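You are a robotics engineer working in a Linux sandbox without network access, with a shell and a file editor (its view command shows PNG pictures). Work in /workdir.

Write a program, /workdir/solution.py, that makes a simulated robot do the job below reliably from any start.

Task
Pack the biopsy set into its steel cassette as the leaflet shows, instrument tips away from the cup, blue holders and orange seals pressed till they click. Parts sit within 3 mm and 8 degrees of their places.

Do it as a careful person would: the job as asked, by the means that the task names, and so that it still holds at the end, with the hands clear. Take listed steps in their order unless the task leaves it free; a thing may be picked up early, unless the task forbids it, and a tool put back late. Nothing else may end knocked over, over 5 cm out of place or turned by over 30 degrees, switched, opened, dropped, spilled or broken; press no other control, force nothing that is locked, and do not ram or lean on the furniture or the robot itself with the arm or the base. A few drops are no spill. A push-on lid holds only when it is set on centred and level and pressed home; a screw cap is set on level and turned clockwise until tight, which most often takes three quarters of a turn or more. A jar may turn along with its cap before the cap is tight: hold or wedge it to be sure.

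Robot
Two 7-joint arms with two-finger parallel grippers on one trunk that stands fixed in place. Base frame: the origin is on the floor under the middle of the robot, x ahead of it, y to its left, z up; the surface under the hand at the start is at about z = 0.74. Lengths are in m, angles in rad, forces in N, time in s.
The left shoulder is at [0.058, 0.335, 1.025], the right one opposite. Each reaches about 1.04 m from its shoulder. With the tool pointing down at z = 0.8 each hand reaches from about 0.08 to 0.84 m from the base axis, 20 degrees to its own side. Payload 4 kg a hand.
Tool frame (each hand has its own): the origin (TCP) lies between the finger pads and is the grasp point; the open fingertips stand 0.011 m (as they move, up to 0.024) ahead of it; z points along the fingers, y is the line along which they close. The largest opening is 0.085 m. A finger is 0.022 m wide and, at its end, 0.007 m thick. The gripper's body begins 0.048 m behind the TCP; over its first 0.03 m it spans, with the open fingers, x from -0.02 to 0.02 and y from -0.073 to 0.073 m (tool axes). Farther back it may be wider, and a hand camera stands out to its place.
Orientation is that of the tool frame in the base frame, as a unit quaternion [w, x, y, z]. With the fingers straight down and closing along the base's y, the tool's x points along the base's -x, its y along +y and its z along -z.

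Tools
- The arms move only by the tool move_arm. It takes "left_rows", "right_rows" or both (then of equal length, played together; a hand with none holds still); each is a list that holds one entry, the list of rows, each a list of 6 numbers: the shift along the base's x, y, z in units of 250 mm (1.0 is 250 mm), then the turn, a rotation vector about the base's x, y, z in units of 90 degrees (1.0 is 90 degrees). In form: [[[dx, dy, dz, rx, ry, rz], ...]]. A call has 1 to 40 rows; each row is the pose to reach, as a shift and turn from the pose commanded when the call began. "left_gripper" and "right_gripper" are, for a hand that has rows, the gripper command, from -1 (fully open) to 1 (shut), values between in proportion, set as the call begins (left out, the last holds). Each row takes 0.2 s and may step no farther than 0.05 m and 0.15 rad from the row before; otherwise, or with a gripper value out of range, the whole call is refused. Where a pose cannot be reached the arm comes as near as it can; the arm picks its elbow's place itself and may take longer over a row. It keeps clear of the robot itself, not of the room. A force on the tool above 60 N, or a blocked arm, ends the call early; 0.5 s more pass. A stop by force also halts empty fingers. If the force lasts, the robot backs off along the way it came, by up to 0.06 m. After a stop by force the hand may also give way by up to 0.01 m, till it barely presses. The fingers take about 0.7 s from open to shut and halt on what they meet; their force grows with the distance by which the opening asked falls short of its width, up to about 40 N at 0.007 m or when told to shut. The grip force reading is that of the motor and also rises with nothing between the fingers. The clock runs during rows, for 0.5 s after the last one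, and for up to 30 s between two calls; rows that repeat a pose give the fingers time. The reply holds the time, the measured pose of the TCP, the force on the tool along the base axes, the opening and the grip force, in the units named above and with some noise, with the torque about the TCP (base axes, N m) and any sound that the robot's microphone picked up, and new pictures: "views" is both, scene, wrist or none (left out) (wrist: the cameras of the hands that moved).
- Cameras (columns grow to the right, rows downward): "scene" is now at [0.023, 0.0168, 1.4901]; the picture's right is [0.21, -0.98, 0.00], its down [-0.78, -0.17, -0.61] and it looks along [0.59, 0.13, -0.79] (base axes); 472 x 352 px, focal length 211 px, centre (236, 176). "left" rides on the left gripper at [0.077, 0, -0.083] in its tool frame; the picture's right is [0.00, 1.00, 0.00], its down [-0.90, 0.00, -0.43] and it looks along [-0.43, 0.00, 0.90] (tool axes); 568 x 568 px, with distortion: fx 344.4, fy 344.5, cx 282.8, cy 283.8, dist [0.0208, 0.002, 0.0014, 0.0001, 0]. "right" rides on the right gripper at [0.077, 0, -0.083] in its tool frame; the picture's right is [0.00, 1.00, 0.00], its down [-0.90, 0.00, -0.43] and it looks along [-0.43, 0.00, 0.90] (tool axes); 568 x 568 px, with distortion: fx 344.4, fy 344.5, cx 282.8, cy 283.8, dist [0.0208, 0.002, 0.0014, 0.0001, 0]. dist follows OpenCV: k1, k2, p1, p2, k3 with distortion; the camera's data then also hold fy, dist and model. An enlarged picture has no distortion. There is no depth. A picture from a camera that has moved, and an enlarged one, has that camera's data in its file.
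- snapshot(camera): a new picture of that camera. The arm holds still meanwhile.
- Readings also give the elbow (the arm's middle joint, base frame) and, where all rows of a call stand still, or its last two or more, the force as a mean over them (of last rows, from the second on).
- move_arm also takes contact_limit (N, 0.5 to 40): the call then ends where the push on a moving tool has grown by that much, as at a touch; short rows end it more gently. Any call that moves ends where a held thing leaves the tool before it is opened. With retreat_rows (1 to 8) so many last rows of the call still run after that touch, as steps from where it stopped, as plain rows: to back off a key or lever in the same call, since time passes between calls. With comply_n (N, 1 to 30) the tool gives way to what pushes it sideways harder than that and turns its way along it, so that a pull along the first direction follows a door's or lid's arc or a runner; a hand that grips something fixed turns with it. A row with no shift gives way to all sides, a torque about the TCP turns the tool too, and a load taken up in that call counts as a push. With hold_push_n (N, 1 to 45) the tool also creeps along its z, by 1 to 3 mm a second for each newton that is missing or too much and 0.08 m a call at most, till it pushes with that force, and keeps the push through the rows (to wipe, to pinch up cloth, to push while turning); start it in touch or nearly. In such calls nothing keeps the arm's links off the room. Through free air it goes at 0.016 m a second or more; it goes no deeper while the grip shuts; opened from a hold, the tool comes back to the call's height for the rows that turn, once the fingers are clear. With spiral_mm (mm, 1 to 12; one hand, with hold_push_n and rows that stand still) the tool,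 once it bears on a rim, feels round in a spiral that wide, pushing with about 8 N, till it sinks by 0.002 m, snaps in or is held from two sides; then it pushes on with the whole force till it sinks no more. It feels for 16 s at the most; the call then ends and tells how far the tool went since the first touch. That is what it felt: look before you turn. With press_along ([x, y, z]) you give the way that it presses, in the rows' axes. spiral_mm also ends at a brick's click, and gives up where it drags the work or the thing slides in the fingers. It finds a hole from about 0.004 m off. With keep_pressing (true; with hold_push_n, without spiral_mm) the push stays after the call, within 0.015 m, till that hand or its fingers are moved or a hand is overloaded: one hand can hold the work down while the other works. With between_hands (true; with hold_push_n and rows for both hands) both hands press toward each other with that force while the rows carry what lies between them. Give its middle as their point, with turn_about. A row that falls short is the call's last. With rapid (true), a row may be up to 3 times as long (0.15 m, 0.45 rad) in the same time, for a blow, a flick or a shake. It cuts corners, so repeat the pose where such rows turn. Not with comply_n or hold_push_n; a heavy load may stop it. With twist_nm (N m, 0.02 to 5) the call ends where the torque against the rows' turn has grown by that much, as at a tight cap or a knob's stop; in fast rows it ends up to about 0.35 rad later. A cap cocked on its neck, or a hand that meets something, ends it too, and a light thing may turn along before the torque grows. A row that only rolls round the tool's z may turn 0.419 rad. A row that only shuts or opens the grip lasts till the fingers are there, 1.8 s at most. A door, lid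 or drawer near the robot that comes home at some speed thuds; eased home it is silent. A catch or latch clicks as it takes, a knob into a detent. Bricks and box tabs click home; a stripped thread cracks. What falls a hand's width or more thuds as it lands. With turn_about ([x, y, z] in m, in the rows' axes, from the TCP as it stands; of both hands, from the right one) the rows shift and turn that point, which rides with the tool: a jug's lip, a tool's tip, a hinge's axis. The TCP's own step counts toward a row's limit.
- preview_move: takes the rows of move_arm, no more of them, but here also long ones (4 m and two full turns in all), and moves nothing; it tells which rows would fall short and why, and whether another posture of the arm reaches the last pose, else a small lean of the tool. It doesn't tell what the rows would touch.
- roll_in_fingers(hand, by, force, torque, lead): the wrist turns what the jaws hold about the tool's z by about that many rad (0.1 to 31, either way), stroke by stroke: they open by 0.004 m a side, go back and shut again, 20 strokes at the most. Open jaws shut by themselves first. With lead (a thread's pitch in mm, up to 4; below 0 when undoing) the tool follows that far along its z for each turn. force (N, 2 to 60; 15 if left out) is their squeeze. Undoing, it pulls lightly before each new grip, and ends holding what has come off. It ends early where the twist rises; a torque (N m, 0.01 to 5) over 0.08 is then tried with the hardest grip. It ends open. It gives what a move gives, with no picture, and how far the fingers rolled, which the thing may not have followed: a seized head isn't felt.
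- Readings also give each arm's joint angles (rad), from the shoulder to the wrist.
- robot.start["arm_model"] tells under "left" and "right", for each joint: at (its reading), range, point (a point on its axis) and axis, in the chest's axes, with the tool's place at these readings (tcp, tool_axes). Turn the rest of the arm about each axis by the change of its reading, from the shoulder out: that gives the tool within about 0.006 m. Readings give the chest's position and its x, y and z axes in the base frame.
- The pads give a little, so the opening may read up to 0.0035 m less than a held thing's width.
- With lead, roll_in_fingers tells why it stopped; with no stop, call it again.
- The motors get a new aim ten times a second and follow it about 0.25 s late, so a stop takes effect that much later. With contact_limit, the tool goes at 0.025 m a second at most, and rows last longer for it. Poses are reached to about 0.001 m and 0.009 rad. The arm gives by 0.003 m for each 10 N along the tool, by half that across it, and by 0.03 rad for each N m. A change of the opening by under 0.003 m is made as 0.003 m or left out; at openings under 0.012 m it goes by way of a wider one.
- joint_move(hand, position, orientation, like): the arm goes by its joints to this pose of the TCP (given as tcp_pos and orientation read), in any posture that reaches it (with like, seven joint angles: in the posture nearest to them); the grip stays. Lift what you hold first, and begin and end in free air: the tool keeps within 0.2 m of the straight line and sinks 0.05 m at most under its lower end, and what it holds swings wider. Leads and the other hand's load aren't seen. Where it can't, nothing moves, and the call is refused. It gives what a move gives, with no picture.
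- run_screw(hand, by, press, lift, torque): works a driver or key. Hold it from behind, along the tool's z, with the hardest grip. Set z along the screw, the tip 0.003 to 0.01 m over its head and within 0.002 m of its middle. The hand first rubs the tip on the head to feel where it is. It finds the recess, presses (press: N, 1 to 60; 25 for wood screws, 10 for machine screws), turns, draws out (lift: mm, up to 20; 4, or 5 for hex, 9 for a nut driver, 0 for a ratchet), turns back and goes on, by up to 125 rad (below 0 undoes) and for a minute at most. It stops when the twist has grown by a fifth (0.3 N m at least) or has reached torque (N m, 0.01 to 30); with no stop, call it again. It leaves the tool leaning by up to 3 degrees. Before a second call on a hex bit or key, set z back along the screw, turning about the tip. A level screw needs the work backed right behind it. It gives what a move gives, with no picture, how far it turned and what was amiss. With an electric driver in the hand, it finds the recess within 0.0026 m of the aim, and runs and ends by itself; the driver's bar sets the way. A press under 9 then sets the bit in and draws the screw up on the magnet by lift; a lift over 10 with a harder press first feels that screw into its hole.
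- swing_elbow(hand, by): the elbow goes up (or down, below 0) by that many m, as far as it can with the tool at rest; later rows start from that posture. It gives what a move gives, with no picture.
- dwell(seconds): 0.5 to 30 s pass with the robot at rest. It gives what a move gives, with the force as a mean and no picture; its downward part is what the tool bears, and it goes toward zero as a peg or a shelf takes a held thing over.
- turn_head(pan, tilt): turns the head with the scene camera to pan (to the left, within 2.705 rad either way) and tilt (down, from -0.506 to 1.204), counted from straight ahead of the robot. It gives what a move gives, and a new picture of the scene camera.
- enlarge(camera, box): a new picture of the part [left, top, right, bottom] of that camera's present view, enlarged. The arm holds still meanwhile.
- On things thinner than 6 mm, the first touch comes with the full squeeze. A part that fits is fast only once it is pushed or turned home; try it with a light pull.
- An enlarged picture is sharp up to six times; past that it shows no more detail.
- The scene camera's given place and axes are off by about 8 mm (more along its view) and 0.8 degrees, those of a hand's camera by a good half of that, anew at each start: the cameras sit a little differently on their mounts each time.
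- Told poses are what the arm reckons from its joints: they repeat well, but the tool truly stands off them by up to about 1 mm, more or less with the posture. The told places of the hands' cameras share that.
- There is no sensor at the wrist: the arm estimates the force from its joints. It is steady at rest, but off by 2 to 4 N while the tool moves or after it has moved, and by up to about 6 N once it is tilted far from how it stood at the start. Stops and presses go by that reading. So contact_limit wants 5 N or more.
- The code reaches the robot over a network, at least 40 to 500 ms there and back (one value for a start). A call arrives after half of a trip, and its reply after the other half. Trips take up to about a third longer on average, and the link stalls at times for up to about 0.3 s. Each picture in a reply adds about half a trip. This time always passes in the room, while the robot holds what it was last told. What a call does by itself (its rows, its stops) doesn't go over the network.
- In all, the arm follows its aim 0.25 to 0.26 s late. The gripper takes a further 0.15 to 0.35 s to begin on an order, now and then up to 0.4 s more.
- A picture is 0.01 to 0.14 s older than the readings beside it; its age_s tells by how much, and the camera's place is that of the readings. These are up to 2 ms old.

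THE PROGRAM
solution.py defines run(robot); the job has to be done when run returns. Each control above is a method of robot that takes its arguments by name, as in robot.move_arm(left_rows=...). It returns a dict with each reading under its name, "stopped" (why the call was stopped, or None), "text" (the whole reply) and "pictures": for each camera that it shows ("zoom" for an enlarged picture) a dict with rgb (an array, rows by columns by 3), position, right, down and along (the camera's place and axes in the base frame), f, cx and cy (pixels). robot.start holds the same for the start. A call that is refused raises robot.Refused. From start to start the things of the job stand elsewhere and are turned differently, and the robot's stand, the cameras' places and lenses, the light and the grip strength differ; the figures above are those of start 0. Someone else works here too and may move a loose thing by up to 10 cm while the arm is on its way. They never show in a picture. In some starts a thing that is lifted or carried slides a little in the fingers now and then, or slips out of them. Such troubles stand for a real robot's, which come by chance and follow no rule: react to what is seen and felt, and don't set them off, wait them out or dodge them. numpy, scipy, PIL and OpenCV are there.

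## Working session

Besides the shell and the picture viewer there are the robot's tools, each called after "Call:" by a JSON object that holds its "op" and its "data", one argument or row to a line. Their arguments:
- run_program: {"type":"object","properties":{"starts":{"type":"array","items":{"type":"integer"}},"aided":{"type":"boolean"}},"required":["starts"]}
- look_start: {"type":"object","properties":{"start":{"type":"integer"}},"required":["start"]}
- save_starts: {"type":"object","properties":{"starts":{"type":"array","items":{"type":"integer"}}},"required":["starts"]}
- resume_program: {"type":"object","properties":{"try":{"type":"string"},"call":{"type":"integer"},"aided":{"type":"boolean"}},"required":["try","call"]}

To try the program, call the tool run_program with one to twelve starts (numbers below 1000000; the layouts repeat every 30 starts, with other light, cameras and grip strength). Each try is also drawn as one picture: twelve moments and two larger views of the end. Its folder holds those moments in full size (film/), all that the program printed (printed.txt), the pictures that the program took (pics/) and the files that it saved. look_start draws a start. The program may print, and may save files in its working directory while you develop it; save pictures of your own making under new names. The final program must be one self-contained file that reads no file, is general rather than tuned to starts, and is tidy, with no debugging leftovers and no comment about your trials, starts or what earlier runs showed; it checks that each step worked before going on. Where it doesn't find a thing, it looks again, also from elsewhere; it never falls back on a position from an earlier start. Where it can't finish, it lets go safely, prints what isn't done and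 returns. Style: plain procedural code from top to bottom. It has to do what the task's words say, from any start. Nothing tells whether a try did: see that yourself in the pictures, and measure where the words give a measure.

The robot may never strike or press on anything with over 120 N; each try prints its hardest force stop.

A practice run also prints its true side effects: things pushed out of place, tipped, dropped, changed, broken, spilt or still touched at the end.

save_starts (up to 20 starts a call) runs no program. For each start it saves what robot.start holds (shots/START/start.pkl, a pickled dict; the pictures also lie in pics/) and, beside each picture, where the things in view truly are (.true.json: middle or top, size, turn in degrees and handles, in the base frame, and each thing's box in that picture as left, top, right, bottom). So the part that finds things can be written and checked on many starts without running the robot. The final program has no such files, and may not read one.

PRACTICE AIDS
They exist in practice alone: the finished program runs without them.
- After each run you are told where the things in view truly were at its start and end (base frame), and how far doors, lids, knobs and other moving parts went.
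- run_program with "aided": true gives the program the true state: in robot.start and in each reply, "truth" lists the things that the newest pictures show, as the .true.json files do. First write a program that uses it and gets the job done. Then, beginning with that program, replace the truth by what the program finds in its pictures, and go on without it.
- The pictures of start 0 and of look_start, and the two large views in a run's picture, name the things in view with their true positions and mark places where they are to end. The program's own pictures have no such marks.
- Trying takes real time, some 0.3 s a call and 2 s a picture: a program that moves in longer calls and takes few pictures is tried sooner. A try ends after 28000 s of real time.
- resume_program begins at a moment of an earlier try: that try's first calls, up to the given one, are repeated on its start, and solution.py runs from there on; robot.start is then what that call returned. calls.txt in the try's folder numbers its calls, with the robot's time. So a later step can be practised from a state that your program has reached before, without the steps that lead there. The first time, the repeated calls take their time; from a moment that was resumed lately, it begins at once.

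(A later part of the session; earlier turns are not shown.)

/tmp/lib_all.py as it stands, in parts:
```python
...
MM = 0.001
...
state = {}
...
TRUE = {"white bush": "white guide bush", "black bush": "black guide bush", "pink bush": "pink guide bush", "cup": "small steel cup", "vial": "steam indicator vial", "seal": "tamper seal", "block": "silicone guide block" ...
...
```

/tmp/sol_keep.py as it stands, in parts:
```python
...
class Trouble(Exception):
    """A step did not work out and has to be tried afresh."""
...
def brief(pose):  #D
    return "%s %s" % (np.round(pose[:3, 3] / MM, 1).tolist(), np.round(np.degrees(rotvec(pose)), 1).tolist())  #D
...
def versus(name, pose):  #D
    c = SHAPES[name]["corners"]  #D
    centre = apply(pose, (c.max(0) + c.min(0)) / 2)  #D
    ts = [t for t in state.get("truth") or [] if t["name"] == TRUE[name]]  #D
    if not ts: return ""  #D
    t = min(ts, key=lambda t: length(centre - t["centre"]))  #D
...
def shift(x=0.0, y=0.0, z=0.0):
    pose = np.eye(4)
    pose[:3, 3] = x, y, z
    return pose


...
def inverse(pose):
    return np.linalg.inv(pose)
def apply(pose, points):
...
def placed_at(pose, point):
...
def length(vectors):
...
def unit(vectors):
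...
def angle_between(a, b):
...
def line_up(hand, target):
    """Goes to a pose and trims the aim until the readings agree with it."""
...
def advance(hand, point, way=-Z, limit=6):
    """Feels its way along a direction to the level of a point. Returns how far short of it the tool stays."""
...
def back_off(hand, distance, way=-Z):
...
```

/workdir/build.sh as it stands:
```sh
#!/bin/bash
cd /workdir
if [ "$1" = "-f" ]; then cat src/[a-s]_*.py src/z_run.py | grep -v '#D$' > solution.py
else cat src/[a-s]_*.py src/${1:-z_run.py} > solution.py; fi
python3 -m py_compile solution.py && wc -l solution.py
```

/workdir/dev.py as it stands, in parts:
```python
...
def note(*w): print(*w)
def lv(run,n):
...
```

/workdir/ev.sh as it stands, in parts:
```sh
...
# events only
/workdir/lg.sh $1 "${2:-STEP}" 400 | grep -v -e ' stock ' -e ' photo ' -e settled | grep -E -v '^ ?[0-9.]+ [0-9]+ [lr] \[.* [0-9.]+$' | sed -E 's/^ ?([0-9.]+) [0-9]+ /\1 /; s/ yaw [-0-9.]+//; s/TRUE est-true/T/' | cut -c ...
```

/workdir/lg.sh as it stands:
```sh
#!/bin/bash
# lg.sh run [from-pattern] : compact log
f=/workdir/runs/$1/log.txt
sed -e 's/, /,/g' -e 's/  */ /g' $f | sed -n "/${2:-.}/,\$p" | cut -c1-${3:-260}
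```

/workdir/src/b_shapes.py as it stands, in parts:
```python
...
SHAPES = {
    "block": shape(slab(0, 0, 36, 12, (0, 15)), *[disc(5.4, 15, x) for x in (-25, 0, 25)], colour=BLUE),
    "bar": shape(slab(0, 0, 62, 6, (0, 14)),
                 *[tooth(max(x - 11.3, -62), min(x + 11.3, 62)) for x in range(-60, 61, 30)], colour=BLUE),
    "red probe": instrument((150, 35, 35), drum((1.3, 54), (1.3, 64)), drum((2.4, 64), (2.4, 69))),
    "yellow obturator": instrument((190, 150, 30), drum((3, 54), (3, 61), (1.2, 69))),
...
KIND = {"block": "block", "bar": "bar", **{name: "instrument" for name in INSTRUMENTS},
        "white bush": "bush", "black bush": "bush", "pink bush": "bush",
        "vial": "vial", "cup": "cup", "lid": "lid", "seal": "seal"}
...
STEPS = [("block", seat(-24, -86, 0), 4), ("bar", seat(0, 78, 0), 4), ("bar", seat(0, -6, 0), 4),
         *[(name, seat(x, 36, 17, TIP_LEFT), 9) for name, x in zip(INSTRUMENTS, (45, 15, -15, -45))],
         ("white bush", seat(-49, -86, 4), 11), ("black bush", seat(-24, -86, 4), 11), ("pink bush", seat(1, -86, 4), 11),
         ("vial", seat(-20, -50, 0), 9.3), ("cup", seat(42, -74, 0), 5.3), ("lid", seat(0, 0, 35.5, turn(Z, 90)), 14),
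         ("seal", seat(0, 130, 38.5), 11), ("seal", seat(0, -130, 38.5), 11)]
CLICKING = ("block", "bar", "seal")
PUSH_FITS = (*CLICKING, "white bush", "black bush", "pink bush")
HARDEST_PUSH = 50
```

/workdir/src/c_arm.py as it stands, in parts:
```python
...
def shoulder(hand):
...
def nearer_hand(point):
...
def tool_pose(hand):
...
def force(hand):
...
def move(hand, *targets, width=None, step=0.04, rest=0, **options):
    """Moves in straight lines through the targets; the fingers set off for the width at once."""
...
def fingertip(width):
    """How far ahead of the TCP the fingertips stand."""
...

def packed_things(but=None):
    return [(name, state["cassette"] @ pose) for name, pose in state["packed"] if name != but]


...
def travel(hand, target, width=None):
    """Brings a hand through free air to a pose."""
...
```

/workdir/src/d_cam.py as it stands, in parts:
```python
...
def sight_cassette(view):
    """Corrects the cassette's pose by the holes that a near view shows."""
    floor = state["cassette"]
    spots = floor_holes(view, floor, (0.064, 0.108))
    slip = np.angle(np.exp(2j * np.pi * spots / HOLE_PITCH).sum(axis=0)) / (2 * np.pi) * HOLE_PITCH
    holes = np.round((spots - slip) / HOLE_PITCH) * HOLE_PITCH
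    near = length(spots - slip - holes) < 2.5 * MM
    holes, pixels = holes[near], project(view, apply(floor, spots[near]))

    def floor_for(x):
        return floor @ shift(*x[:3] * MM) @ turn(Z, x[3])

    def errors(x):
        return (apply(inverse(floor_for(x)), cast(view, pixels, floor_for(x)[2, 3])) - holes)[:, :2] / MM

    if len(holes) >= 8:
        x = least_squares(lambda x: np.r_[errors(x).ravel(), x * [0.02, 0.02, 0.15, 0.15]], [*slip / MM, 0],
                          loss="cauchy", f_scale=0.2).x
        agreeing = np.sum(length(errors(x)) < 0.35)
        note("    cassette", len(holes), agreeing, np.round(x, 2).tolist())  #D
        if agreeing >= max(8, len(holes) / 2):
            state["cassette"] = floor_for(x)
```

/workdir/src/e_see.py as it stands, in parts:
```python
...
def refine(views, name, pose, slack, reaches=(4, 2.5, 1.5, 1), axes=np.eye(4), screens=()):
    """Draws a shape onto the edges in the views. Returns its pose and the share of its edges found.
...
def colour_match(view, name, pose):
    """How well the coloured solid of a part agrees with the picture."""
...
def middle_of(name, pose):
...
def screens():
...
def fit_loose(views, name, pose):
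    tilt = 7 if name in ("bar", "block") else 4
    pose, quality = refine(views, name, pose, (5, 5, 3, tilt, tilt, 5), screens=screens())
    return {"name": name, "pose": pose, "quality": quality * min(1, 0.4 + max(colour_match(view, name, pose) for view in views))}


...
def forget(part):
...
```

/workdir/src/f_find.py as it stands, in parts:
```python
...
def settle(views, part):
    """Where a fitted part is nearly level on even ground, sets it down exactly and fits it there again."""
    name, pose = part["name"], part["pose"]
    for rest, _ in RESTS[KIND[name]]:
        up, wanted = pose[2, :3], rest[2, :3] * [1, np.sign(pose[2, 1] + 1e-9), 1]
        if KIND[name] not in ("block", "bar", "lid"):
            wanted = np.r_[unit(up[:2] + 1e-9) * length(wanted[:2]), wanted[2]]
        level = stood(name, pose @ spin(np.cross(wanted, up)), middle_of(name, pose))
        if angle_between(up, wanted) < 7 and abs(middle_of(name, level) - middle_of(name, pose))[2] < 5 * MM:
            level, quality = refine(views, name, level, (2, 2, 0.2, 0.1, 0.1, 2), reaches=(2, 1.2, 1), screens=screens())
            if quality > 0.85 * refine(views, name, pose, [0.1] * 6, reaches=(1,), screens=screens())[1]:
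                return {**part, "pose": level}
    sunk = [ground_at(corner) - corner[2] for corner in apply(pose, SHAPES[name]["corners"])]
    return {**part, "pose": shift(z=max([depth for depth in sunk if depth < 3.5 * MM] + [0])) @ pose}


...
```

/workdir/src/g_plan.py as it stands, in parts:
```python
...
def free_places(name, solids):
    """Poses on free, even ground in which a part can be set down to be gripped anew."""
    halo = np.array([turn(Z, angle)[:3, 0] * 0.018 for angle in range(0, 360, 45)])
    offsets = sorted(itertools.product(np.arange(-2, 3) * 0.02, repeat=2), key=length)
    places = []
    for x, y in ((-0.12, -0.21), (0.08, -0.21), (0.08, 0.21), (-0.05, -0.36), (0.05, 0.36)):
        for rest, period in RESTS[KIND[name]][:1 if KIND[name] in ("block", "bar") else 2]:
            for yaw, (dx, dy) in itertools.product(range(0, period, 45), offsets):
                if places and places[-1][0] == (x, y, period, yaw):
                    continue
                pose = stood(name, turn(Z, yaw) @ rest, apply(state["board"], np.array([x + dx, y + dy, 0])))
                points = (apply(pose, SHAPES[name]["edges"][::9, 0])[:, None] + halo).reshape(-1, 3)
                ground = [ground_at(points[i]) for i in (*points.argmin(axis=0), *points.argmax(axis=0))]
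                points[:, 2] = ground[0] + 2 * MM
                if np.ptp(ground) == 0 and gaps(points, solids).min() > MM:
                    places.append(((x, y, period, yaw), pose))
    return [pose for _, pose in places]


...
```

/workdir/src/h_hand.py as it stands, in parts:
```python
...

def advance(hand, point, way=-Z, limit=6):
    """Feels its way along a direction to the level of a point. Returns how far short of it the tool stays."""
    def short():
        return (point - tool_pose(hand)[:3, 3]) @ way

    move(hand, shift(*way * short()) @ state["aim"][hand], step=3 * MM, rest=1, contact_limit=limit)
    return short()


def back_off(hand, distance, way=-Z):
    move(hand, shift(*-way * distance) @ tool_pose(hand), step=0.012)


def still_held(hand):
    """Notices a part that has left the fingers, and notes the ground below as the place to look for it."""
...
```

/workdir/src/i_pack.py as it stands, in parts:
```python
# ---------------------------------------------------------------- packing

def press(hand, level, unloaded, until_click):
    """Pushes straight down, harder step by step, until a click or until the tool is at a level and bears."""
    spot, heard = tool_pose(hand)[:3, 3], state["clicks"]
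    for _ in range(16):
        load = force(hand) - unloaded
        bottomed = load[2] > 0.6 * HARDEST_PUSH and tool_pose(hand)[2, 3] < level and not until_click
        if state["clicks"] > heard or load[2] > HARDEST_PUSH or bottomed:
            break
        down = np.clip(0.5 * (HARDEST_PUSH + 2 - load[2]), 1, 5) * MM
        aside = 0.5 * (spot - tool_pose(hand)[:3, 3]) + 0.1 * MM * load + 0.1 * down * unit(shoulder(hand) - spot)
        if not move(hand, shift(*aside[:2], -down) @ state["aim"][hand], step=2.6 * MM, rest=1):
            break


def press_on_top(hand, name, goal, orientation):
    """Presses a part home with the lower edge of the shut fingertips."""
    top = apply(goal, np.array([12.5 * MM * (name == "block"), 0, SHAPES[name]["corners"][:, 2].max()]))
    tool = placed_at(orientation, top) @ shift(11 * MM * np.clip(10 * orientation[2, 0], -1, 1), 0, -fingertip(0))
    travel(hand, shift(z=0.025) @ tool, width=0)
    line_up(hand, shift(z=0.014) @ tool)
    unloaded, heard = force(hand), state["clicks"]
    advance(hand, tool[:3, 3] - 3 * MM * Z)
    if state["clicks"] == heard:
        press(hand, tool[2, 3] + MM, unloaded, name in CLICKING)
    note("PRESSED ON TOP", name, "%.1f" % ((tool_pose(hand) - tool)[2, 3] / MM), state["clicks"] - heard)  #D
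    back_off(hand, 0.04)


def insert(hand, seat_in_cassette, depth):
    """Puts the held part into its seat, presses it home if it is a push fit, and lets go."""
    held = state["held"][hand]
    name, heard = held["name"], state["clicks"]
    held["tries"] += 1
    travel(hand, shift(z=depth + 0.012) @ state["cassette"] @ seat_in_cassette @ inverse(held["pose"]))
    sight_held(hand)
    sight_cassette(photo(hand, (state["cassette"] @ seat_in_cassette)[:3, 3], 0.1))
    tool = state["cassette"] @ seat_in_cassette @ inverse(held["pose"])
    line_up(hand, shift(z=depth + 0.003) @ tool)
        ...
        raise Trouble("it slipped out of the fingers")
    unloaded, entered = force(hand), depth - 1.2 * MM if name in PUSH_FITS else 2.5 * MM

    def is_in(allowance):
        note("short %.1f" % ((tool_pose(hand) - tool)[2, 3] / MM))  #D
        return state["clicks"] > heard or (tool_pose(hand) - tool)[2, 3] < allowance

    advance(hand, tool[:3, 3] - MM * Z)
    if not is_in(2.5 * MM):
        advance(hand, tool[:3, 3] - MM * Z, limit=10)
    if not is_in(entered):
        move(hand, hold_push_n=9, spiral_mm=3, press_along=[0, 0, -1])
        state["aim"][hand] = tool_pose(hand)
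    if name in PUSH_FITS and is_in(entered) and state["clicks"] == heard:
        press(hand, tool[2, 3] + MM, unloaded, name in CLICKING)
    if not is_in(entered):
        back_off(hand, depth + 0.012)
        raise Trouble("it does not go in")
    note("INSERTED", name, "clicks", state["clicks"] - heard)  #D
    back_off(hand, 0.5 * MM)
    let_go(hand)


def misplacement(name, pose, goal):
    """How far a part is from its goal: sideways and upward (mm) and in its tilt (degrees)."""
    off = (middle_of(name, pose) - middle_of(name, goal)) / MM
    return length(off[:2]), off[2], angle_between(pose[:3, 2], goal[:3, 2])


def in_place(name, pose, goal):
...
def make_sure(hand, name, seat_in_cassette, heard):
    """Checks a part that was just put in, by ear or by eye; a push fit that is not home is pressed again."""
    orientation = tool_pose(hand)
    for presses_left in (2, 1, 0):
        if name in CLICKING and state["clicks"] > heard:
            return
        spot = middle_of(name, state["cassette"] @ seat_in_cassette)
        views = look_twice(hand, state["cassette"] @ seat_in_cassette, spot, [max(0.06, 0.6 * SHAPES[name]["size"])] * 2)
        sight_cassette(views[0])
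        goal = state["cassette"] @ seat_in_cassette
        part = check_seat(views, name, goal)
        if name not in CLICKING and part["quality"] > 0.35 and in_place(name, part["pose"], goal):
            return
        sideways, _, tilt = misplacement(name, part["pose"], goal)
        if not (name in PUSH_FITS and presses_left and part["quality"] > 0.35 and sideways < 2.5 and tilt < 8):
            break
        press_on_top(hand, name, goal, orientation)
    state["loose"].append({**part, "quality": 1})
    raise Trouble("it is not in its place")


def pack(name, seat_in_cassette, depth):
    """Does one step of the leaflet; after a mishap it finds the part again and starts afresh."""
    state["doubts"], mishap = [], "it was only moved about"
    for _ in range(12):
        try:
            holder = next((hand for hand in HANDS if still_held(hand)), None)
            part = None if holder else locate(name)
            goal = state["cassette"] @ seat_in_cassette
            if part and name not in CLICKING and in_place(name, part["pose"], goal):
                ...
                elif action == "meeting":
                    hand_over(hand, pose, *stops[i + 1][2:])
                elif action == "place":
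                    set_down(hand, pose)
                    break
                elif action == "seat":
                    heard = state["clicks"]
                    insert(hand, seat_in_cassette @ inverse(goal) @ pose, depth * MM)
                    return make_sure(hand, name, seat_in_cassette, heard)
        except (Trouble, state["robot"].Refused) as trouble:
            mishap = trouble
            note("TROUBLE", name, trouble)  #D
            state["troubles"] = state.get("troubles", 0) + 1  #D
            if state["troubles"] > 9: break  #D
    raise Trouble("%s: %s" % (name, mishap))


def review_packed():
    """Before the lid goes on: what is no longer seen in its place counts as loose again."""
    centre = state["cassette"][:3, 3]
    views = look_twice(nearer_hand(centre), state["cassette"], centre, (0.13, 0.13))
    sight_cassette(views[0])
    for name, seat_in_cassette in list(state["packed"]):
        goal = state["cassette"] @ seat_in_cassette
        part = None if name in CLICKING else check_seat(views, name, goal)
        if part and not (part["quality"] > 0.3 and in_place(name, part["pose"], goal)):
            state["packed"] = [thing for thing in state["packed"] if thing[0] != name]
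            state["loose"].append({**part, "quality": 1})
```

```bash
cd /workdir && python3 - <<'EOF'
def sub(path, old, new):
    s=open(path).read()
    assert s.count(old)==1, (path, old[:50], s.count(old))
    open(path,'w').write(s.replace(old,new))
sub('src/e_see.py','''    return {"name": name, "pose": pose, "quality": quality * min(1, 0.4 + max(colour_match(view, name, pose) for view in views))}''',
'''    quality *= min(1, 0.4 + max(colour_match(view, name, pose) for view in views)) * (0.8 if pose[2, 2] < -0.7 else 1)
    return {"name": name, "pose": pose, "quality": quality}''')
sub('src/g_plan.py','''[:1 if KIND[name] in ("block", "bar") else 2]:''','''[:1 if name == "bar" else 2]:''')
sub('src/d_cam.py','x * [0.02, 0.02, 0.15, 0.15]','x * [0.02, 0.02, 0.5, 0.15]')
sub('src/b_shapes.py','HARDEST_PUSH = 50\n','')
sub('src/c_arm.py','''def packed_things(but=None):
    return [(name, state["cassette"] @ pose) for name, pose in state["packed"] if name != but]''','''def packed_things():
    return [(name, state["cassette"] @ pose) for name, pose in state["packed"]]''')
s=open('src/i_pack.py').read()
i=s.index('def insert(')
s='''# ---------------------------------------------------------------- packing

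def press(hand, level, unloaded, most):
    """Pushes straight down, harder step by step, until a click, a level or a force (N) is reached."""
    spot, heard = tool_pose(hand)[:3, 3], state["clicks"]
    for _ in range(10):
        load = force(hand) - unloaded
        if state["clicks"] > heard or load[2] > most or tool_pose(hand)[2, 3] < level:
            break
        aside = 0.5 * (spot - tool_pose(hand)[:3, 3]) + 0.15 * MM * load + 0.8 * MM * unit(shoulder(hand) - spot)
        if not move(hand, shift(*aside[:2], -4 * MM) @ state["aim"][hand], step=2.2 * MM, rest=1):
            break


def press_on_top(hand, name, goal, orientation, hardest):
    """Presses a part with the lower edge of the shut fingertips; tells by click or height whether it is home."""
    top = apply(goal, np.array([12.5 * MM * (name == "block"), 0, SHAPES[name]["corners"][:, 2].max()]))
    tool = placed_at(orientation, top) @ shift(11 * MM * np.clip(10 * orientation[2, 0], -1, 1), 0, -fingertip(0))
    travel(hand, shift(z=0.025) @ tool, width=0)
    line_up(hand, shift(z=0.014) @ tool)
    unloaded, heard = force(hand), state["clicks"]

    def is_home(allowance):
        return state["clicks"] > heard if name in CLICKING else -2.5 * MM < (tool_pose(hand) - tool)[2, 3] < allowance

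    advance(hand, tool[:3, 3] - 4 * MM * Z)
    if state["clicks"] == heard:
        press(hand, tool[2, 3] - 3 * MM, unloaded, 22)
    load, lag = (force(hand) - unloaded)[2], (state["aim"][hand] - tool_pose(hand))[:3, 3]
    note("on top %.1f" % ((tool_pose(hand) - tool)[2, 3] / MM), "load %.0f" % load)  #D
    if load > 18 and not is_home(0.7 * MM):
        move(hand, shift(*lag * (hardest / load - 1)) @ state["aim"][hand], step=4 * MM, rest=3)
    home = is_home(2 * MM)
    note("PRESSED ON TOP", name, "%.1f" % ((tool_pose(hand) - tool)[2, 3] / MM), home)  #D
    back_off(hand, 0.04)
    return home


'''+s[i:]
s=s.replace('''        press(hand, tool[2, 3] + MM, unloaded, name in CLICKING)
    if not is_in(entered):''','''        press(hand, tool[2, 3] - (4 * MM if name in CLICKING else 0), unloaded, 26)
    if not is_in(entered):''')
s=s.replace('''        note("short %.1f" % ((tool_pose(hand) - tool)[2, 3] / MM))  #D
''','')
s=s.replace('''    if not is_in(2.5 * MM):
''','''    note("short %.1f" % ((tool_pose(hand) - tool)[2, 3] / MM))  #D
    if not is_in(2.5 * MM):
''')
s=s.replace('''note("INSERTED", name, ''','''note("INSERTED", name, "%.1f" % ((tool_pose(hand) - tool)[2, 3] / MM), ''')
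i=s.index('def misplacement('); j=s.index('def pack(')
s=s[:i]+'''def in_place(part, goal, above=2.2, tilt=5):
    """Whether a part was seen at its goal, at most so many mm above it and degrees askew."""
    off = (middle_of(part["name"], part["pose"]) - middle_of(part["name"], goal)) / MM
    return (part["quality"] > 0.3 and length(off[:2]) < 2.2 and off[2] < above
            and angle_between(part["pose"][:3, 2], goal[:3, 2]) < tilt)


def view_cassette(hand, spot, half):
    """Two pictures of a spot in the cassette, with their cameras placed by the holes in its floor."""
    views, seen_as = look_twice(hand, state["cassette"], spot, (half, half)), []
    for view in views:
        sight_cassette(view)
        seen_as.append(state["cassette"])
    views[0]["camera"] = seen_as[1] @ inverse(seen_as[0]) @ views[0]["camera"]
    return views


def fit_seated(views, name, goal):
    covers = screens() + [thing for thing in packed_things() if thing[0] != name]
    pose, quality = max((refine(views, name, shift(z=rise) @ goal, [3] * 6, screens=covers) for rise in (0, 4 * MM, 8 * MM)),
                        key=lambda fit: fit[1])
    note("CHECK", name, "%.2f" % quality, brief(placed_at(pose @ inverse(goal), middle_of(name, pose) - middle_of(name, goal))), versus(name, pose))  #D
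    return {"name": name, "pose": pose, "quality": quality}


def make_sure(hand, name, seat_in_cassette):
    """Looks at a part that was put in without a click, and presses it from above if it is a push fit."""
    orientation = tool_pose(hand)
    views = view_cassette(hand, middle_of(name, state["cassette"] @ seat_in_cassette), max(0.07, 0.6 * SHAPES[name]["size"]))
    goal = state["cassette"] @ seat_in_cassette
    part = fit_seated(views, name, goal)
    if name not in PUSH_FITS:
        home = in_place(part, goal)
    else:
        home = in_place(part, goal, above=11, tilt=12) and any(
            press_on_top(hand, name, goal, orientation, hardest) for hardest in (48, 52, 56))
    if not home:
        state["loose"].append({**part, "quality": 1})
        raise Trouble("it is not in its place")


'''+s[j:]
s=s.replace('''in_place(name, part["pose"], goal):
                return forget(part)''','''in_place(part, goal):
                forget(part)
                return''')
s=s.replace('''                    return make_sure(hand, name, seat_in_cassette, heard)''','''                    if name not in CLICKING or state["clicks"] <= heard:
                        make_sure(hand, name, seat_in_cassette)
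                    return''')
i=s.index('def review_packed(')
s=s[:i]+'''def review_packed():
    """Before the lid goes on: a part that lay loosely in its seat and is no longer there is to be packed anew."""
    centre = state["cassette"][:3, 3]
    views = view_cassette(nearer_hand(centre), centre, 0.13)
    for name, goal in packed_things():
        if name not in PUSH_FITS:
            part = fit_seated(views, name, goal)
            if not in_place(part, goal, above=2.5):
                state["packed"] = [thing for thing in state["packed"] if thing[0] != name]
                state["loose"].append({**part, "quality": 1})


'''
open('src/i_pack.py','w').write(s)
EOF
./build.sh
cat > chk1.py <<'EOF'
from dev import *
import re
R=sys.argv[1]
L=open('runs/%s/log.txt'%R).read().splitlines()
ph=[]; last=None
for l in L:
    m=re.search(r'photo (\d+)',l)
    if m: ph.append(int(m.group(1)))
    m=re.search(r'CHECK (.*?) \d\.\d\d',l)
    if m:
        name=m.group(1); V=[lv(R,n) for n in ph[-2:]]
        state.update(V[1]['state'])
        look_twice=lambda *a:V
        n0=note; note=lambda *w:None
        views=view_cassette('left',None,0); note=n0
        goal=min((state['cassette']@s[1] for s in STEPS if s[0]==name),key=lambda g:min(length(g[:3,3]-t['centre']) for t in state['truth'] if t['name']==TRUE[name]))
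        fit_seated(views,name,goal)
EOF
python3 chk1.py 015_start3 | sed -E 's/, /,/g; s/ yaw [-0-9.]+//; s/TRUE est-true/T/'; python3 chk1.py 015_start0 | head -9| sed -E 's/, /,/g; s/ yaw [-0-9.]+//; s/TRUE est-true/T/'
```

```text
1560 solution.pyTraceback (most recent call last):
  File "/workdir/chk1.py", line 15, in <module>
    views=view_cassette('left',None,0); note=n0
  File "/tmp/lib_all.py", line 1418, in view_cassette
    views, seen_as = look_twice(hand, state["cassette"], spot, (half, half)), []
                     ~~~~~~~~~~^^^^^^^^^^^^^^^^^^^^^^^^^^^^^^^^^^^^^^^^^^^^^
  File "/tmp/lib_all.py", line 966, in look_twice
    ahead = unit((spot - shoulder(hand)) * [1, 1, 0])
                  ~~~~~^~~~~~~~~~~~~~~~
TypeError: unsupported operand type(s) for -: 'NoneType' and 'float'
Traceback (most recent call last):
  File "/workdir/chk1.py", line 15, in <module>
    views=view_cassette('left',None,0); note=n0
  File "/tmp/lib_all.py", line 1418, in view_cassette
    views, seen_as = look_twice(hand, state["cassette"], spot, (half, half)), []
                     ~~~~~~~~~~^^^^^^^^^^^^^^^^^^^^^^^^^^^^^^^^^^^^^^^^^^^^^
  File "/tmp/lib_all.py", line 966, in look_twice
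    ahead = unit((spot - shoulder(hand)) * [1, 1, 0])
                  ~~~~~^~~~~~~~~~~~~~~~
TypeError: unsupported operand type(s) for -: 'NoneType' and 'float'
```

```bash
cd /workdir && sed -i 's/^from dev import \*/from dev import *\nimport dev/; s/look_twice=lambda/dev.look_twice=lambda/; s/n0=note; note=lambda/n0=dev.note; dev.note=lambda/; s/; note=n0/; dev.note=n0/' chk1.py
python3 chk1.py 015_start3 | sed -E 's/, /,/g; s/ yaw [-0-9.]+//; s/TRUE est-true/T/'; python3 chk1.py 015_start0 | head -8| sed -E 's/, /,/g; s/ yaw [-0-9.]+//; s/TRUE est-true/T/'
```

```text
CHECK purple gauge 0.75 [0.1,0.8,-0.6] [-0.3,0.3,0.1] T [-0.7,0.3,0.4] tilt 15 (est 90.3)
CHECK green tamper 0.62 [-0.3,1.1,-1.4] [0.2,0.1,-0.0] T [-0.1,-0.1,-0.5] tilt 15 (est 89.8)
CHECK yellow obturator 0.67 [-0.1,-0.2,-1.2] [0.8,0.1,0.3] T [0.6,-0.9,-0.1] tilt 15 (est 89.2)
CHECK red probe 0.74 [0.5,-0.8,-0.4] [0.1,0.1,-0.0] T [0.3,-0.4,0.4] tilt 15 (est 89.9)
CHECK white bush 0.54 [2.0,0.3,3.2] [-1.2,2.8,0.0] T [0.5,-0.1,1.6] tilt 8 (est 3.1)
CHECK black bush 0.81 [1.0,0.3,-0.1] [-0.1,2.3,-0.4] T [-0.3,0.1,0.1] tilt 3 (est 2.3)
CHECK pink bush 0.91 [0.8,0.4,0.4] [-0.6,1.3,-0.1] T [-0.0,0.2,0.8] tilt 2 (est 1.4)
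CHECK vial 0.65 [-0.3,-0.2,-1.0] [0.4,-0.7,0.0] T [0.1,-0.1,-1.7] tilt 0 (est 0.8)
CHECK cup 0.66 [-0.5,-0.1,-0.3] [1.5,0.1,-0.1] T [-0.0,0.7,0.6] tilt 0 (est 1.5)
CHECK purple gauge 0.61 [0.5,0.6,-0.9] [-0.0,0.3,-0.0] T [0.2,-0.1,-1.6] tilt 15 (est 90.0)
CHECK green tamper 0.62 [-0.1,0.4,-1.5] [0.5,-0.0,0.1] T [0.6,-1.1,-2.1] tilt 15 (est 89.5)
CHECK yellow obturator 0.62 [-0.2,-0.1,-0.9] [-0.2,-0.3,0.0] T [0.5,-1.4,-1.6] tilt 15 (est 90.2)
CHECK red probe 0.58 [0.1,0.2,-1.5] [-0.0,0.2,-0.2] T [-0.2,-0.0,-2.2] tilt 15 (est 90.0)
CHECK white bush 0.63 [2.3,0.2,2.9] [-0.3,6.2,0.0] T [-0.5,-0.5,-0.2] tilt 8 (est 6.2)
CHECK black bush 0.59 [1.6,-0.3,-2.2] [0.1,2.0,0.1] T [0.4,-1.1,-3.3] tilt 3 (est 2.0)
CHECK pink bush 0.68 [0.8,0.5,0.8] [-0.7,1.2,0.1] T [-0.3,-0.6,-0.4] tilt 2 (est 1.4)
CHECK vial 0.63 [-0.4,-0.4,-1.6] [1.8,-0.1,-0.1] T [-0.1,0.1,-2.3] tilt 0 (est 1.8)
CHECK cup 0.62 [-0.7,-0.4,-1.0] [0.4,0.6,0.3] T [-0.5,-0.5,-1.7] tilt 0 (est 0.7)
CHECK lid 0.74 [-0.3,-0.1,0.1] [-0.0,-0.1,0.1] T [-0.9,-0.5,1.2] tilt 0 (est 0.1)
CHECK bar 0.87 [0.2,0.2,0.7] [0.4,0.1,0.2] T [0.6,0.3,-0.8] tilt 0 (est 0.4)
CHECK purple gauge 0.71 [-0.1,0.1,-0.4] [-0.3,0.3,0.0] T [-0.6,1.1,-0.4] tilt 15 (est 90.3)
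CHECK green tamper 0.65 [0.5,0.6,-1.3] [-0.2,0.4,-0.1] T [-0.1,0.2,-1.5] tilt 45 (est 90.2)
CHECK yellow obturator 0.73 [0.4,0.0,-0.5] [0.0,0.5,-0.2] T [-0.7,1.0,-0.4] tilt 10 (est 90.0)
CHECK red probe 0.58 [-0.4,0.4,-1.0] [-0.4,-0.5,-0.2] T [0.0,0.4,-0.9] tilt 15 (est 90.4)
CHECK white bush 0.88 [1.9,-0.0,4.4] [0.5,3.8,-0.1] T [0.4,0.4,-0.8] tilt 5 (est 3.8)
CHECK black bush 0.80 [1.8,0.7,2.7] [-1.2,4.0,0.1] T [0.8,0.7,-0.5] tilt 5 (est 4.2)
CHECK pink bush 0.83 [2.4,-0.1,1.7] [0.4,6.2,0.0] T [0.8,1.4,-0.5] tilt 8 (est 6.2)
```

```bash
cd /workdir && python3 - <<'EOF'
def sub(path, old, new):
    s=open(path).read()
    assert s.count(old)==1, (path, old[:50], s.count(old))
    open(path,'w').write(s.replace(old,new))
s=open('src/i_pack.py').read()
i=s.index('def press('); j=s.index('def press_on_top(')
s=s[:i]+'''def press(hand, level, unloaded, most):
    """Pushes down, harder step by step, until a click, a level or a force (N) is reached.

    The loaded arm gives way outward, so the aim goes inward as it goes deeper.
    """
    spot, aim, heard = tool_pose(hand)[:3, 3], state["aim"][hand], state["clicks"]
    inward = unit((shoulder(hand) - spot) * [1, 1, 0])
    for _ in range(10):
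        load = force(hand) - unloaded
        if state["clicks"] > heard or load[2] > most or tool_pose(hand)[2, 3] < level:
            break
        aim = shift(*(0.4 * (spot - tool_pose(hand)[:3, 3]) + 0.1 * MM * load)[:2], -4 * MM) @ aim
        lag = (tool_pose(hand) - aim)[2, 3] - 1.5 * MM
        if not move(hand, shift(*0.32 * lag * inward) @ aim, step=2.2 * MM, rest=1):
            break


'''+s[j:]
open('src/i_pack.py','w').write(s)
sub('src/i_pack.py','''    if not is_in(2.5 * MM):
        advance(hand, tool[:3, 3] - MM * Z, limit=10)
    if not is_in(entered):
        move(hand, hold_push_n=9, spiral_mm=3, press_along=[0, 0, -1])
        state["aim"][hand] = tool_pose(hand)
    if name in PUSH_FITS and is_in(entered) and state["clicks"] == heard:
        press(hand, tool[2, 3] - (4 * MM if name in CLICKING else 0), unloaded, 26)
''','''    if not is_in(1.5 * MM):
        press(hand, tool[2, 3] + 1.5 * MM, unloaded, 7)
    if not is_in(entered):
        move(hand, tool_pose(hand))
        move(hand, hold_push_n=9, spiral_mm=3, press_along=[0, 0, -1])
    if name in PUSH_FITS and is_in(entered) and state["clicks"] == heard:
        press(hand, tool[2, 3] - (4 * MM if name in CLICKING else 0), unloaded, 26)
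''')
sub('src/h_hand.py','def advance(hand, point, way=-Z, limit=6):','def advance(hand, point, way=-Z):')
sub('src/h_hand.py','contact_limit=limit','contact_limit=6')
sub('src/i_pack.py','''def in_place(part, goal, above=2.2, tilt=5):
    """Whether a part was seen at its goal, at most so many mm above it and degrees askew."""''','''def in_place(part, goal, aside=2.2, above=2.2, tilt=5):
    """Whether a part was seen at its goal, within so many mm and degrees."""''')
sub('src/i_pack.py','length(off[:2]) < 2.2 and','length(off[:2]) < aside and')
sub('src/i_pack.py','in_place(part, goal, above=11, tilt=12)','in_place(part, goal, aside=4, above=11, tilt=14)')
EOF
./build.sh; ./lg.sh 015_start0 STEP 420 | grep "first touch" | cut -c120-420
```

```text
1565 solution.py
 since the first touch: [-0.001,0.0006,-0.009] stops so far: 3 stopped in row 1 (left hand): it sank and bears again,or is held from two sides; the commanded pose is now the measured one
 since the first touch: [-0.0031,0.0005,-0.0065] stops so far: 3 stopped in row 1 (left hand): it sank and bears again,or is held from two sides; the commanded pose is now the measured one
```

```bash
cd /workdir && python3 - <<'EOF'
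def sub(path, old, new):
    s=open(path).read()
    assert s.count(old)==1, (path, old[:50], s.count(old))
    open(path,'w').write(s.replace(old,new))
sub('src/i_pack.py','''    inward = unit((shoulder(hand) - spot) * [1, 1, 0])
''','''    inward, lag = unit((shoulder(hand) - spot) * [1, 1, 0]), spot[2] - aim[2, 3]
''')
sub('src/i_pack.py','''        lag = (tool_pose(hand) - aim)[2, 3] - 1.5 * MM
        if not move(hand, shift(*0.32 * lag * inward) @ aim,''','''        deeper = (tool_pose(hand) - aim)[2, 3] - lag - 1.5 * MM
        if not move(hand, shift(*0.32 * deeper * inward) @ aim,''')
sub('src/h_hand.py','''    move(hand, shift(*-way * distance) @ tool_pose(hand), step=0.012)
''','''    move(hand, shift(*-way * distance) @ tool_pose(hand), step=0.012)
    if distance > 0.02:
        state["aim"][hand] = tool_pose(hand)
''')
sub('src/i_pack.py','back_off(hand, depth + 0.012)','back_off(hand, depth + 0.02)')
EOF
./build.sh
```

```text
1567 solution.py
```

Call:
{"op": "run_program", "data": {
  "starts": [2,4,5],
  "aided": true
}}

```text
start 2: the program ran to its end; ended at 1140 s after 652 calls; force stops 0; side effects: none; picture: runs/017_start2/film.png
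truly, at the start (base frame, m): ball probe middle [0.518, 0.254, 0.765], turned 180.0 degrees; blunt obturator middle [0.518, 0.322, 0.765], turned 180.0 degrees; tissue tamper middle [0.518, 0.22, 0.765], turned 180.0 degrees; depth gauge middle [0.517, 0.289, 0.765], turned -180.0 degrees; white guide bush middle [0.61, -0.175, 0.762], turned -90.0 degrees; black guide bush middle [0.571, -0.251, 0.754], turned -171.0 degrees; pink guide bush middle [0.492, -0.274, 0.754], turned -139.0 degrees; small steel cup middle [0.835, -0.27, 0.754], turned 22.0 degrees; steam indicator vial middle [0.753, -0.218, 0.764], turned 77.0 degrees; cassette lid middle [0.502, 0.05, 0.766], turned -90.0 degrees; notched silicone bar middle [0.629, 0.365, 0.752], turned 90.0 degrees; notched silicone bar middle [0.495, 0.462, 0.746], turned -69.0 degrees; silicone guide block middle [0.695, -0.205, 0.755], turned -90.0 degrees; tamper seal middle [0.399, -0.072, 0.748], turned -176.0 degrees; tamper seal middle [0.465, -0.33, 0.748], turned 138.0 degrees; biopsy set board middle [0.585, 0.05, 0.755], turned -90.0 degrees
truly, at the end (base frame, m): ball probe middle [0.62, 0.094, 0.769], turned -90.0 degrees; blunt obturator middle [0.65, 0.094, 0.769], turned -90.0 degrees; tissue tamper middle [0.679, 0.093, 0.769], turned -90.0 degrees; depth gauge middle [0.709, 0.093, 0.769], turned -90.0 degrees; white guide bush middle [0.615, -0.036, 0.771], turned -115.0 degrees; black guide bush middle [0.64, -0.037, 0.771], turned -173.0 degrees; pink guide bush middle [0.665, -0.037, 0.771], turned -54.0 degrees; small steel cup middle [0.707, -0.024, 0.766], turned 34.0 degrees; steam indicator vial middle [0.645, 0.0, 0.768], turned 107.0 degrees; cassette lid middle [0.664, 0.05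, 0.798], turned -90.0 degrees; notched silicone bar middle [0.665, 0.043, 0.764], turned -90.0 degrees; notched silicone bar middle [0.665, 0.127, 0.764], turned 90.0 degrees; silicone guide block middle [0.64, -0.037, 0.76], turned -90.0 degrees; tamper seal middle [0.664, -0.081, 0.8], turned -102.0 degrees
The set is packed and sealed.

start 4: the program ran to its end; ended at 1230 s after 712 calls; force stops 0; side effects: none; picture: runs/017_start4/film.png
truly, at the start (base frame, m): ball probe middle [0.568, 0.254, 0.765], turned 180.0 degrees; blunt obturator middle [0.568, 0.322, 0.765], turned 180.0 degrees; tissue tamper middle [0.568, 0.22, 0.765], turned 180.0 degrees; depth gauge middle [0.567, 0.289, 0.765], turned -180.0 degrees; white guide bush middle [0.66, -0.175, 0.762], turned -90.0 degrees; black guide bush middle [0.675, -0.231, 0.762], turned 171.0 degrees; pink guide bush middle [0.566, -0.312, 0.754], turned -18.0 degrees; small steel cup middle [0.862, -0.29, 0.754], turned 47.0 degrees; steam indicator vial middle [0.448, 0.056, 0.756], turned 50.0 degrees; cassette lid middle [0.552, 0.05, 0.766], turned -90.0 degrees; notched silicone bar middle [0.572, 0.425, 0.746], turned -6.0 degrees; notched silicone bar middle [0.784, 0.424, 0.746], turned -34.0 degrees; silicone guide block middle [0.745, -0.205, 0.755], turned -90.0 degrees; tamper seal middle [0.438, 0.175, 0.748], turned -148.0 degrees; tamper seal middle [0.434, -0.144, 0.748], turned -118.0 degrees; biopsy set board middle [0.635, 0.05, 0.755], turned -90.0 degrees
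truly, at the end (base frame, m): ball probe middle [0.671, 0.092, 0.769], turned -90.0 degrees; blunt obturator middle [0.701, 0.095, 0.769], turned -90.0 degrees; tissue tamper middle [0.732, 0.095, 0.769], turned -90.0 degrees; depth gauge middle [0.762, 0.096, 0.769], turned -90.0 degrees; white guide bush middle [0.667, -0.035, 0.771], turned -109.0 degrees; black guide bush middle [0.693, -0.035, 0.771], turned 172.0 degrees; pink guide bush middle [0.717, -0.035, 0.771], turned 38.0 degrees; small steel cup middle [0.758, -0.024, 0.766], turned 46.0 degrees; steam indicator vial middle [0.696, 0.001, 0.768], turned 35.0 degrees; cassette lid middle [0.717, 0.05, 0.798], turned -90.0 degrees; notched silicone bar middle [0.716, 0.129, 0.764], turned 90.0 degrees; notched silicone bar middle [0.716, 0.045, 0.764], turned 90.0 degrees; silicone guide block middle [0.692, -0.035, 0.76], turned -90.0 degrees; tamper seal middle [0.716, 0.181, 0.8], turned 110.0 degrees; tamper seal middle [0.716, -0.079, 0.8], turned -16.0 degrees
The set is packed and sealed.

start 5: the program ran to its end; ended at 1194 s after 709 calls; force stops 0; side effects: none; picture: runs/017_start5/film.png
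truly, at the start (base frame, m): ball probe middle [0.568, 0.154, 0.765], turned 180.0 degrees; blunt obturator middle [0.568, 0.222, 0.765], turned 180.0 degrees; tissue tamper middle [0.568, 0.12, 0.765], turned 180.0 degrees; depth gauge middle [0.567, 0.189, 0.765], turned -180.0 degrees; white guide bush middle [0.69, -0.337, 0.762], turned -84.0 degrees; black guide bush middle [0.66, -0.315, 0.762], turned -90.0 degrees; pink guide bush middle [0.669, -0.397, 0.754], turned 132.0 degrees; small steel cup middle [0.555, -0.423, 0.754], turned -179.0 degrees; steam indicator vial middle [0.451, -0.183, 0.756], turned -163.0 degrees; cassette lid middle [0.552, -0.05, 0.766], turned -90.0 degrees; notched silicone bar middle [0.628, 0.343, 0.746], turned -17.0 degrees; notched silicone bar middle [0.833, 0.28, 0.746], turned 102.0 degrees; silicone guide block middle [0.745, -0.305, 0.755], turned -90.0 degrees; tamper seal middle [0.692, -0.438, 0.748], turned -162.0 degrees; tamper seal middle [0.473, -0.357, 0.748], turned 148.0 degrees; biopsy set board middle [0.635, -0.05, 0.755], turned -90.0 degrees
truly, at the end (base frame, m): ball probe middle [0.671, -0.005, 0.769], turned -90.0 degrees; blunt obturator middle [0.701, -0.004, 0.769], turned -90.0 degrees; tissue tamper middle [0.731, -0.006, 0.769], turned -90.0 degrees; depth gauge middle [0.762, -0.005, 0.769], turned -90.0 degrees; white guide bush middle [0.668, -0.136, 0.771], turned -71.0 degrees; black guide bush middle [0.692, -0.136, 0.771], turned -76.0 degrees; pink guide bush middle [0.717, -0.135, 0.771], turned 143.0 degrees; small steel cup middle [0.759, -0.123, 0.766], turned -90.0 degrees; steam indicator vial middle [0.697, -0.1, 0.768], turned -135.0 degrees; cassette lid middle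 [0.716, -0.049, 0.798], turned -90.0 degrees; notched silicone bar middle [0.716, -0.056, 0.764], turned 90.0 degrees; notched silicone bar middle [0.716, 0.028, 0.764], turned -90.0 degrees; silicone guide block middle [0.692, -0.136, 0.76], turned -90.0 degrees; tamper seal middle [0.716, -0.18, 0.8], turned -134.0 degrees
The set is packed and sealed.
```

```bash
cd /workdir && cat > sm.py <<'EOF'
import sys,re,glob
import numpy as np
for R in sys.argv[1:]:
  for d in sorted(glob.glob('runs/%s*'%R)):
    print('==',d, open(d+'/printed.txt').read().strip()[:200]); tops=[]; shorts=[]; step=''
    for l in open(d+'/log.txt'):
        l=re.sub(r' +',' ',l.strip()).replace(', ',','); t,cpu,*r=l.split(' ',2); r=r[0] if r else ''
        r=re.sub(r' yaw [-0-9.]+','',r).replace('TRUE est-true','T')
        v=[np.array(eval(x)) for x in re.findall(r'\[[-0-9.,]+\]',r)]
        show=False
        if r.startswith('STEP'): step=r[5:]
        if r.startswith(('TROUBLE','LOST','short of')): show=True
        if r.startswith('in hand'): show=np.linalg.norm(v[0])>2.6 or np.linalg.norm(v[1])>3.5 or (len(v)>2 and np.linalg.norm(v[2])>3) or float(re.search(r' (\d\.\d\d) ',r).group(1))<0.42
        if r.startswith('last look'): show=np.linalg.norm(v[0])>2.2 or (len(v)>2 and np.linalg.norm(v[2])>2.6) or float(re.search(r' (\d\.\d\d) ',r).group(1))<0.45
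        if r.startswith('CHECK'): show=np.linalg.norm(v[0][:2])>1.8 or (v[0][2]>1.8 and 'bush' not in r) or float(re.search(r' (\d\.\d\d) ',r).group(1))<0.45
        if r.startswith('examine'): show=max(map(float,re.findall(r'(\d\.\d\d)/',r)))<0.5
        if r.startswith('plan'): show='place' in r or 'askew' in r or (float(re.search(r' (\d+\.\d\d) ',r).group(1))>3 and 'meeting' not in r) or float(re.search(r' (\d+\.\d\d) ',r).group(1))>8; r=re.sub(r' \[.*?\]','',r)
        if 'first touch' in r: shorts.append(step.split()[-1]+str((np.array(eval(re.search(r'touch: (\[.*?\])',r).group(1)))*1000).round(1).tolist()).replace(' ',''))
        if re.search('thud|pop|crack|passed its limit|left the|out of reach|slipped',r): show=True; r=re.sub(r'err .* w ','w ',r)[:330]
        if r.startswith('on top'): top=r.split()[2]
        if r.startswith('PRESSED'): tops.append('%s %s>%s%s'%(step.split()[0],top,r.split()[-2],'' if r.endswith('True') else ' FAIL'))
        if show: print(t,r[:230])
    print('  tops:','; '.join(tops)); print('  spirals:',' '.join(shorts),' cpu',cpu)
EOF
python3 sm.py 017
```

```text
== runs/017_start2 The set is packed and sealed.
342.6 in hand bar 0.74 [-0.4,-1.2,2.5] [-0.2,0.6,0.9] T [0.2,0.4,-0.5] tilt 58 (est 59.6)
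412.9 last look purple gauge 0.66 0.64 [0.2,0.9,-0.1] [-0.0,0.0,0.0] T [-0.7,-0.0,-2.9] tilt 15 (est 89.9)
431.1 in hand purple gauge 0.68 [-0.0,-0.4,-0.4] [-0.0,-0.8,0.2] T [0.3,-0.8,-3.1] tilt 1 (est 90.6)
545.9 last look yellow obturator 0.70 0.54 [-0.3,1.0,0.0] [0.0,-0.0,0.2] T [-1.2,0.8,-2.9] tilt 15 (est 90.7)
609.9 last look red probe 0.69 0.50 [-0.6,1.0,0.0] [-0.0,-0.0,0.2] T [-1.2,0.7,-2.4] tilt 15 (est 88.7)
  tops: white -1.0>-1.0; black -1.0>-1.0; pink -1.1>-1.1
  spirals: block[-0.9,-2.6,-3.0] bush[-0.8,0.1,-4.7]  cpu 72
== runs/017_start4 The set is packed and sealed.
676.8 in hand red probe 0.49 [0.2,0.2,-0.4] [0.0,0.1,-0.4] T [0.6,2.2,2.4] tilt 31 (est 90.0)
  tops: bar 0.4>0.0; bar 0.6>-0.1; white -0.4>-0.4; black 2.8>0.0; pink 3.1>-0.0
  spirals:   cpu 67
== runs/017_start5 The set is packed and sealed.
349.8 last look bar 0.61 0.70 [-0.3,0.8,0.3] [-0.0,0.0,-0.0] T [-2.1,1.8,0.8] tilt 30 (est 30.1)
367.4 in hand bar 0.76 [-0.2,-0.9,0.8] [-0.3,0.2,-0.2] T [-2.0,2.1,-1.6] tilt 0 (est 0.6)
517.0 last look green tamper 0.42 0.30 [1.2,-0.8,-0.0] [-0.0,-0.0,0.7] T [-0.5,-0.3,0.0] tilt 15 (est 88.1)
1168.4 CHECK seal 0.93 [0.3,0.1,2.3] [-0.4,-0.0,0.3] T [0.4,1.7,0.2] tilt 0 (est 0.4)
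  tops: bar -0.1>-0.6; bar 0.4>-0.2; white -0.5>-0.5; black -0.6>-0.6; pink 3.9>0.1; seal 1.5>1.0
  spirals:   cpu 70
```

```bash
cd /workdir && cat > mv.py <<'EOF'
import sys,glob,pickle,numpy as np
for R in sys.argv[1:]:
  for d in sorted(glob.glob('runs/%s*'%R)):
    seen={}; out=[]
    for f in sorted(glob.glob(d+'/v*.pkl')):
        v=pickle.load(open(f,'rb')); st=v['state']
        for t in st.get('truth') or []:
            k=t['name']; c=np.array(t['centre'])
            if c[2]>0.785 and 'leaflet' not in k: continue
            old=seen.setdefault(k,[])
            if not any(np.linalg.norm(c-o)<0.004 for o in old):
                if len(old)>=(2 if ('bar' in k or 'seal' in k) else 1) and np.abs(c-st['cassette'][:3,3])[:2].max()>0.0 and not (np.abs(c-st['cassette'][:3,3])[:2]<[0.075,0.14]).all(): out.append('%s t=%d %s'%(k,v['time'],c.tolist()))
                old.append(c)
    print(d,out)
EOF
python3 mv.py 014 015 017; grep -h settled runs/017*/log.txt runs/015*/log.txt | sed -E 's/.*est-true \[[^,]*, [^,]*, ([^]]*)\].*/\1/' | sort -n | tr '\n' ' '
```

```text
runs/014_start1 ['black guide bush t=812 [0.664, -0.229, 0.782]', 'black guide bush t=828 [0.664, -0.231, 0.762]']
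runs/014_start6 []
runs/015_start0 []
runs/015_start2 []
runs/015_start3 []
runs/017_start2 []
runs/017_start4 []
runs/017_start5 []
-11.5 -11.1 -10.7 -10.4 -6.0 -2.9 -2.8 -2.4 -2.1 -1.9 -1.9 -1.6 -1.6 -1.2 -1.1 -0.9 -0.6 -0.5 -0.4 -0.2 -0.2 -0.1 -0.1 0.0 0.1 0.1 0.2 0.3 0.3 0.3 0.3 0.5 0.5 0.5 0.6 0.6 0.6 0.6 0.6 0.6 0.6 0.6 0.6 0.7 0.7 0.7 0.7 0.7 0.8 0.8 0.8 0.8 0.8 0.8 0.8 0.9 0.9 0.9 0.9 0.9 0.9 0.9 1.0 1.0 1.0 1.0 1.1 1.1 1.1 1.1 1.2 1.2 1.3 1.3 1.3 1.4 1.4 1.4 1.4 1.4 1.5 1.5 1.5 1.5 1.6 1.7 1.7 1.7 1.8 1.8 1.9 2.1 2.2 
```

```bash
cd /workdir && grep -B1 -E "settled.*est-true \[[^,]*, [^,]*, -(1[01]|[3-9])\." runs/017*/log.txt runs/015*/log.txt | sed -E 's/  +/ /g; s/, /,/g' | cut -c1-260
```

```text
runs/015_start0/log.txt- 788.1 60 examine pink bush 0.30/1 0.52/4 0.49/7 [720.3,18.9,750.9] [2.2,3.6,0.4] TRUE est-true [4.2,3.4,-7.6] yaw -23.0 tilt 8 (est 4.2)
runs/015_start0/log.txt: 788.1 60 settled [720.3,18.9,752.5] [2.2,3.6,0.4] TRUE est-true [4.2,3.4,-6.0] yaw -23.0 tilt 8 (est 4.2)
--
runs/015_start0/log.txt-1042.3 73 examine black bush 0.27/2 0.43/4 0.45/3 [695.8,16.6,755.1] [-2.3,3.0,-0.5] TRUE est-true [4.6,4.2,-10.4] yaw -83.0 tilt 6 (est 3.8)
runs/015_start0/log.txt:1042.3 73 settled [695.8,16.6,755.1] [-2.3,3.0,-0.5] TRUE est-true [4.6,4.2,-10.4] yaw -83.0 tilt 6 (est 3.8)
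--
runs/015_start0/log.txt-1054.9 76 examine black bush 0.44/4 0.42/2 0.45/4 [695.5,16.8,754.8] [-1.7,3.6,-0.1] TRUE est-true [4.4,4.2,-10.7] yaw -83.0 tilt 6 (est 4.0)
runs/015_start0/log.txt:1054.9 76 settled [695.5,16.8,754.8] [-1.7,3.6,-0.1] TRUE est-true [4.4,4.2,-10.7] yaw -83.0 tilt 6 (est 4.0)
--
runs/015_start0/log.txt-1067.5 78 examine black bush 0.46/4 0.43/3 0.45/3 [695.5,16.5,754.0] [-2.9,3.6,0.1] TRUE est-true [4.5,4.3,-11.5] yaw -83.0 tilt 6 (est 4.6)
runs/015_start0/log.txt:1067.5 78 settled [695.5,16.5,754.0] [-2.9,3.6,0.1] TRUE est-true [4.5,4.3,-11.5] yaw -83.0 tilt 6 (est 4.6)
--
runs/015_start0/log.txt-1076.8 81 examine black bush 0.42/4 0.43/2 0.42/4 [690.7,12.2,754.4] [0.1,2.9,-0.2] TRUE est-true [-0.5,-0.8,-11.1] yaw -83.0 tilt 6 (est 2.9)
runs/015_start0/log.txt:1076.8 81 settled [690.7,12.2,754.4] [0.1,2.9,-0.2] TRUE est-true [-0.5,-0.8,-11.1] yaw -83.0 tilt 6 (est 2.9)
```

```bash
cd /workdir && python3 - <<'EOF'
def sub(path, old, new):
    s=open(path).read()
    assert s.count(old)==1, (path, old[:50], s.count(old))
    open(path,'w').write(s.replace(old,new))
sub('src/f_find.py','''        if angle_between(up, wanted) < 7 and abs(middle_of(name, level) - middle_of(name, pose))[2] < 5 * MM:
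            level, quality = refine(views, name, level, (2, 2, 0.2, 0.1, 0.1, 2), reaches=(2, 1.2, 1), screens=screens())
            if quality > 0.85 * refine(views, name, pose, [0.1] * 6, reaches=(1,), screens=screens())[1]:
                return {**part, "pose": level}
''','''        tilt, above = angle_between(up, wanted), (middle_of(name, pose) - middle_of(name, level))[2]
        if tilt < 7 and -5 * MM < above < 3 * MM:
            level, quality = refine(views, name, level, (2, 2, 0.2, 0.1, 0.1, 2), reaches=(2, 1.2, 1), screens=screens())
            if (tilt < 2.5 and above < 1.5 * MM) or quality > 0.85 * refine(views, name, pose, [0.1] * 6, (1,), screens=screens())[1]:
                return {**part, "pose": level}
''')
EOF
./build.sh
```

```text
1568 solution.py
```

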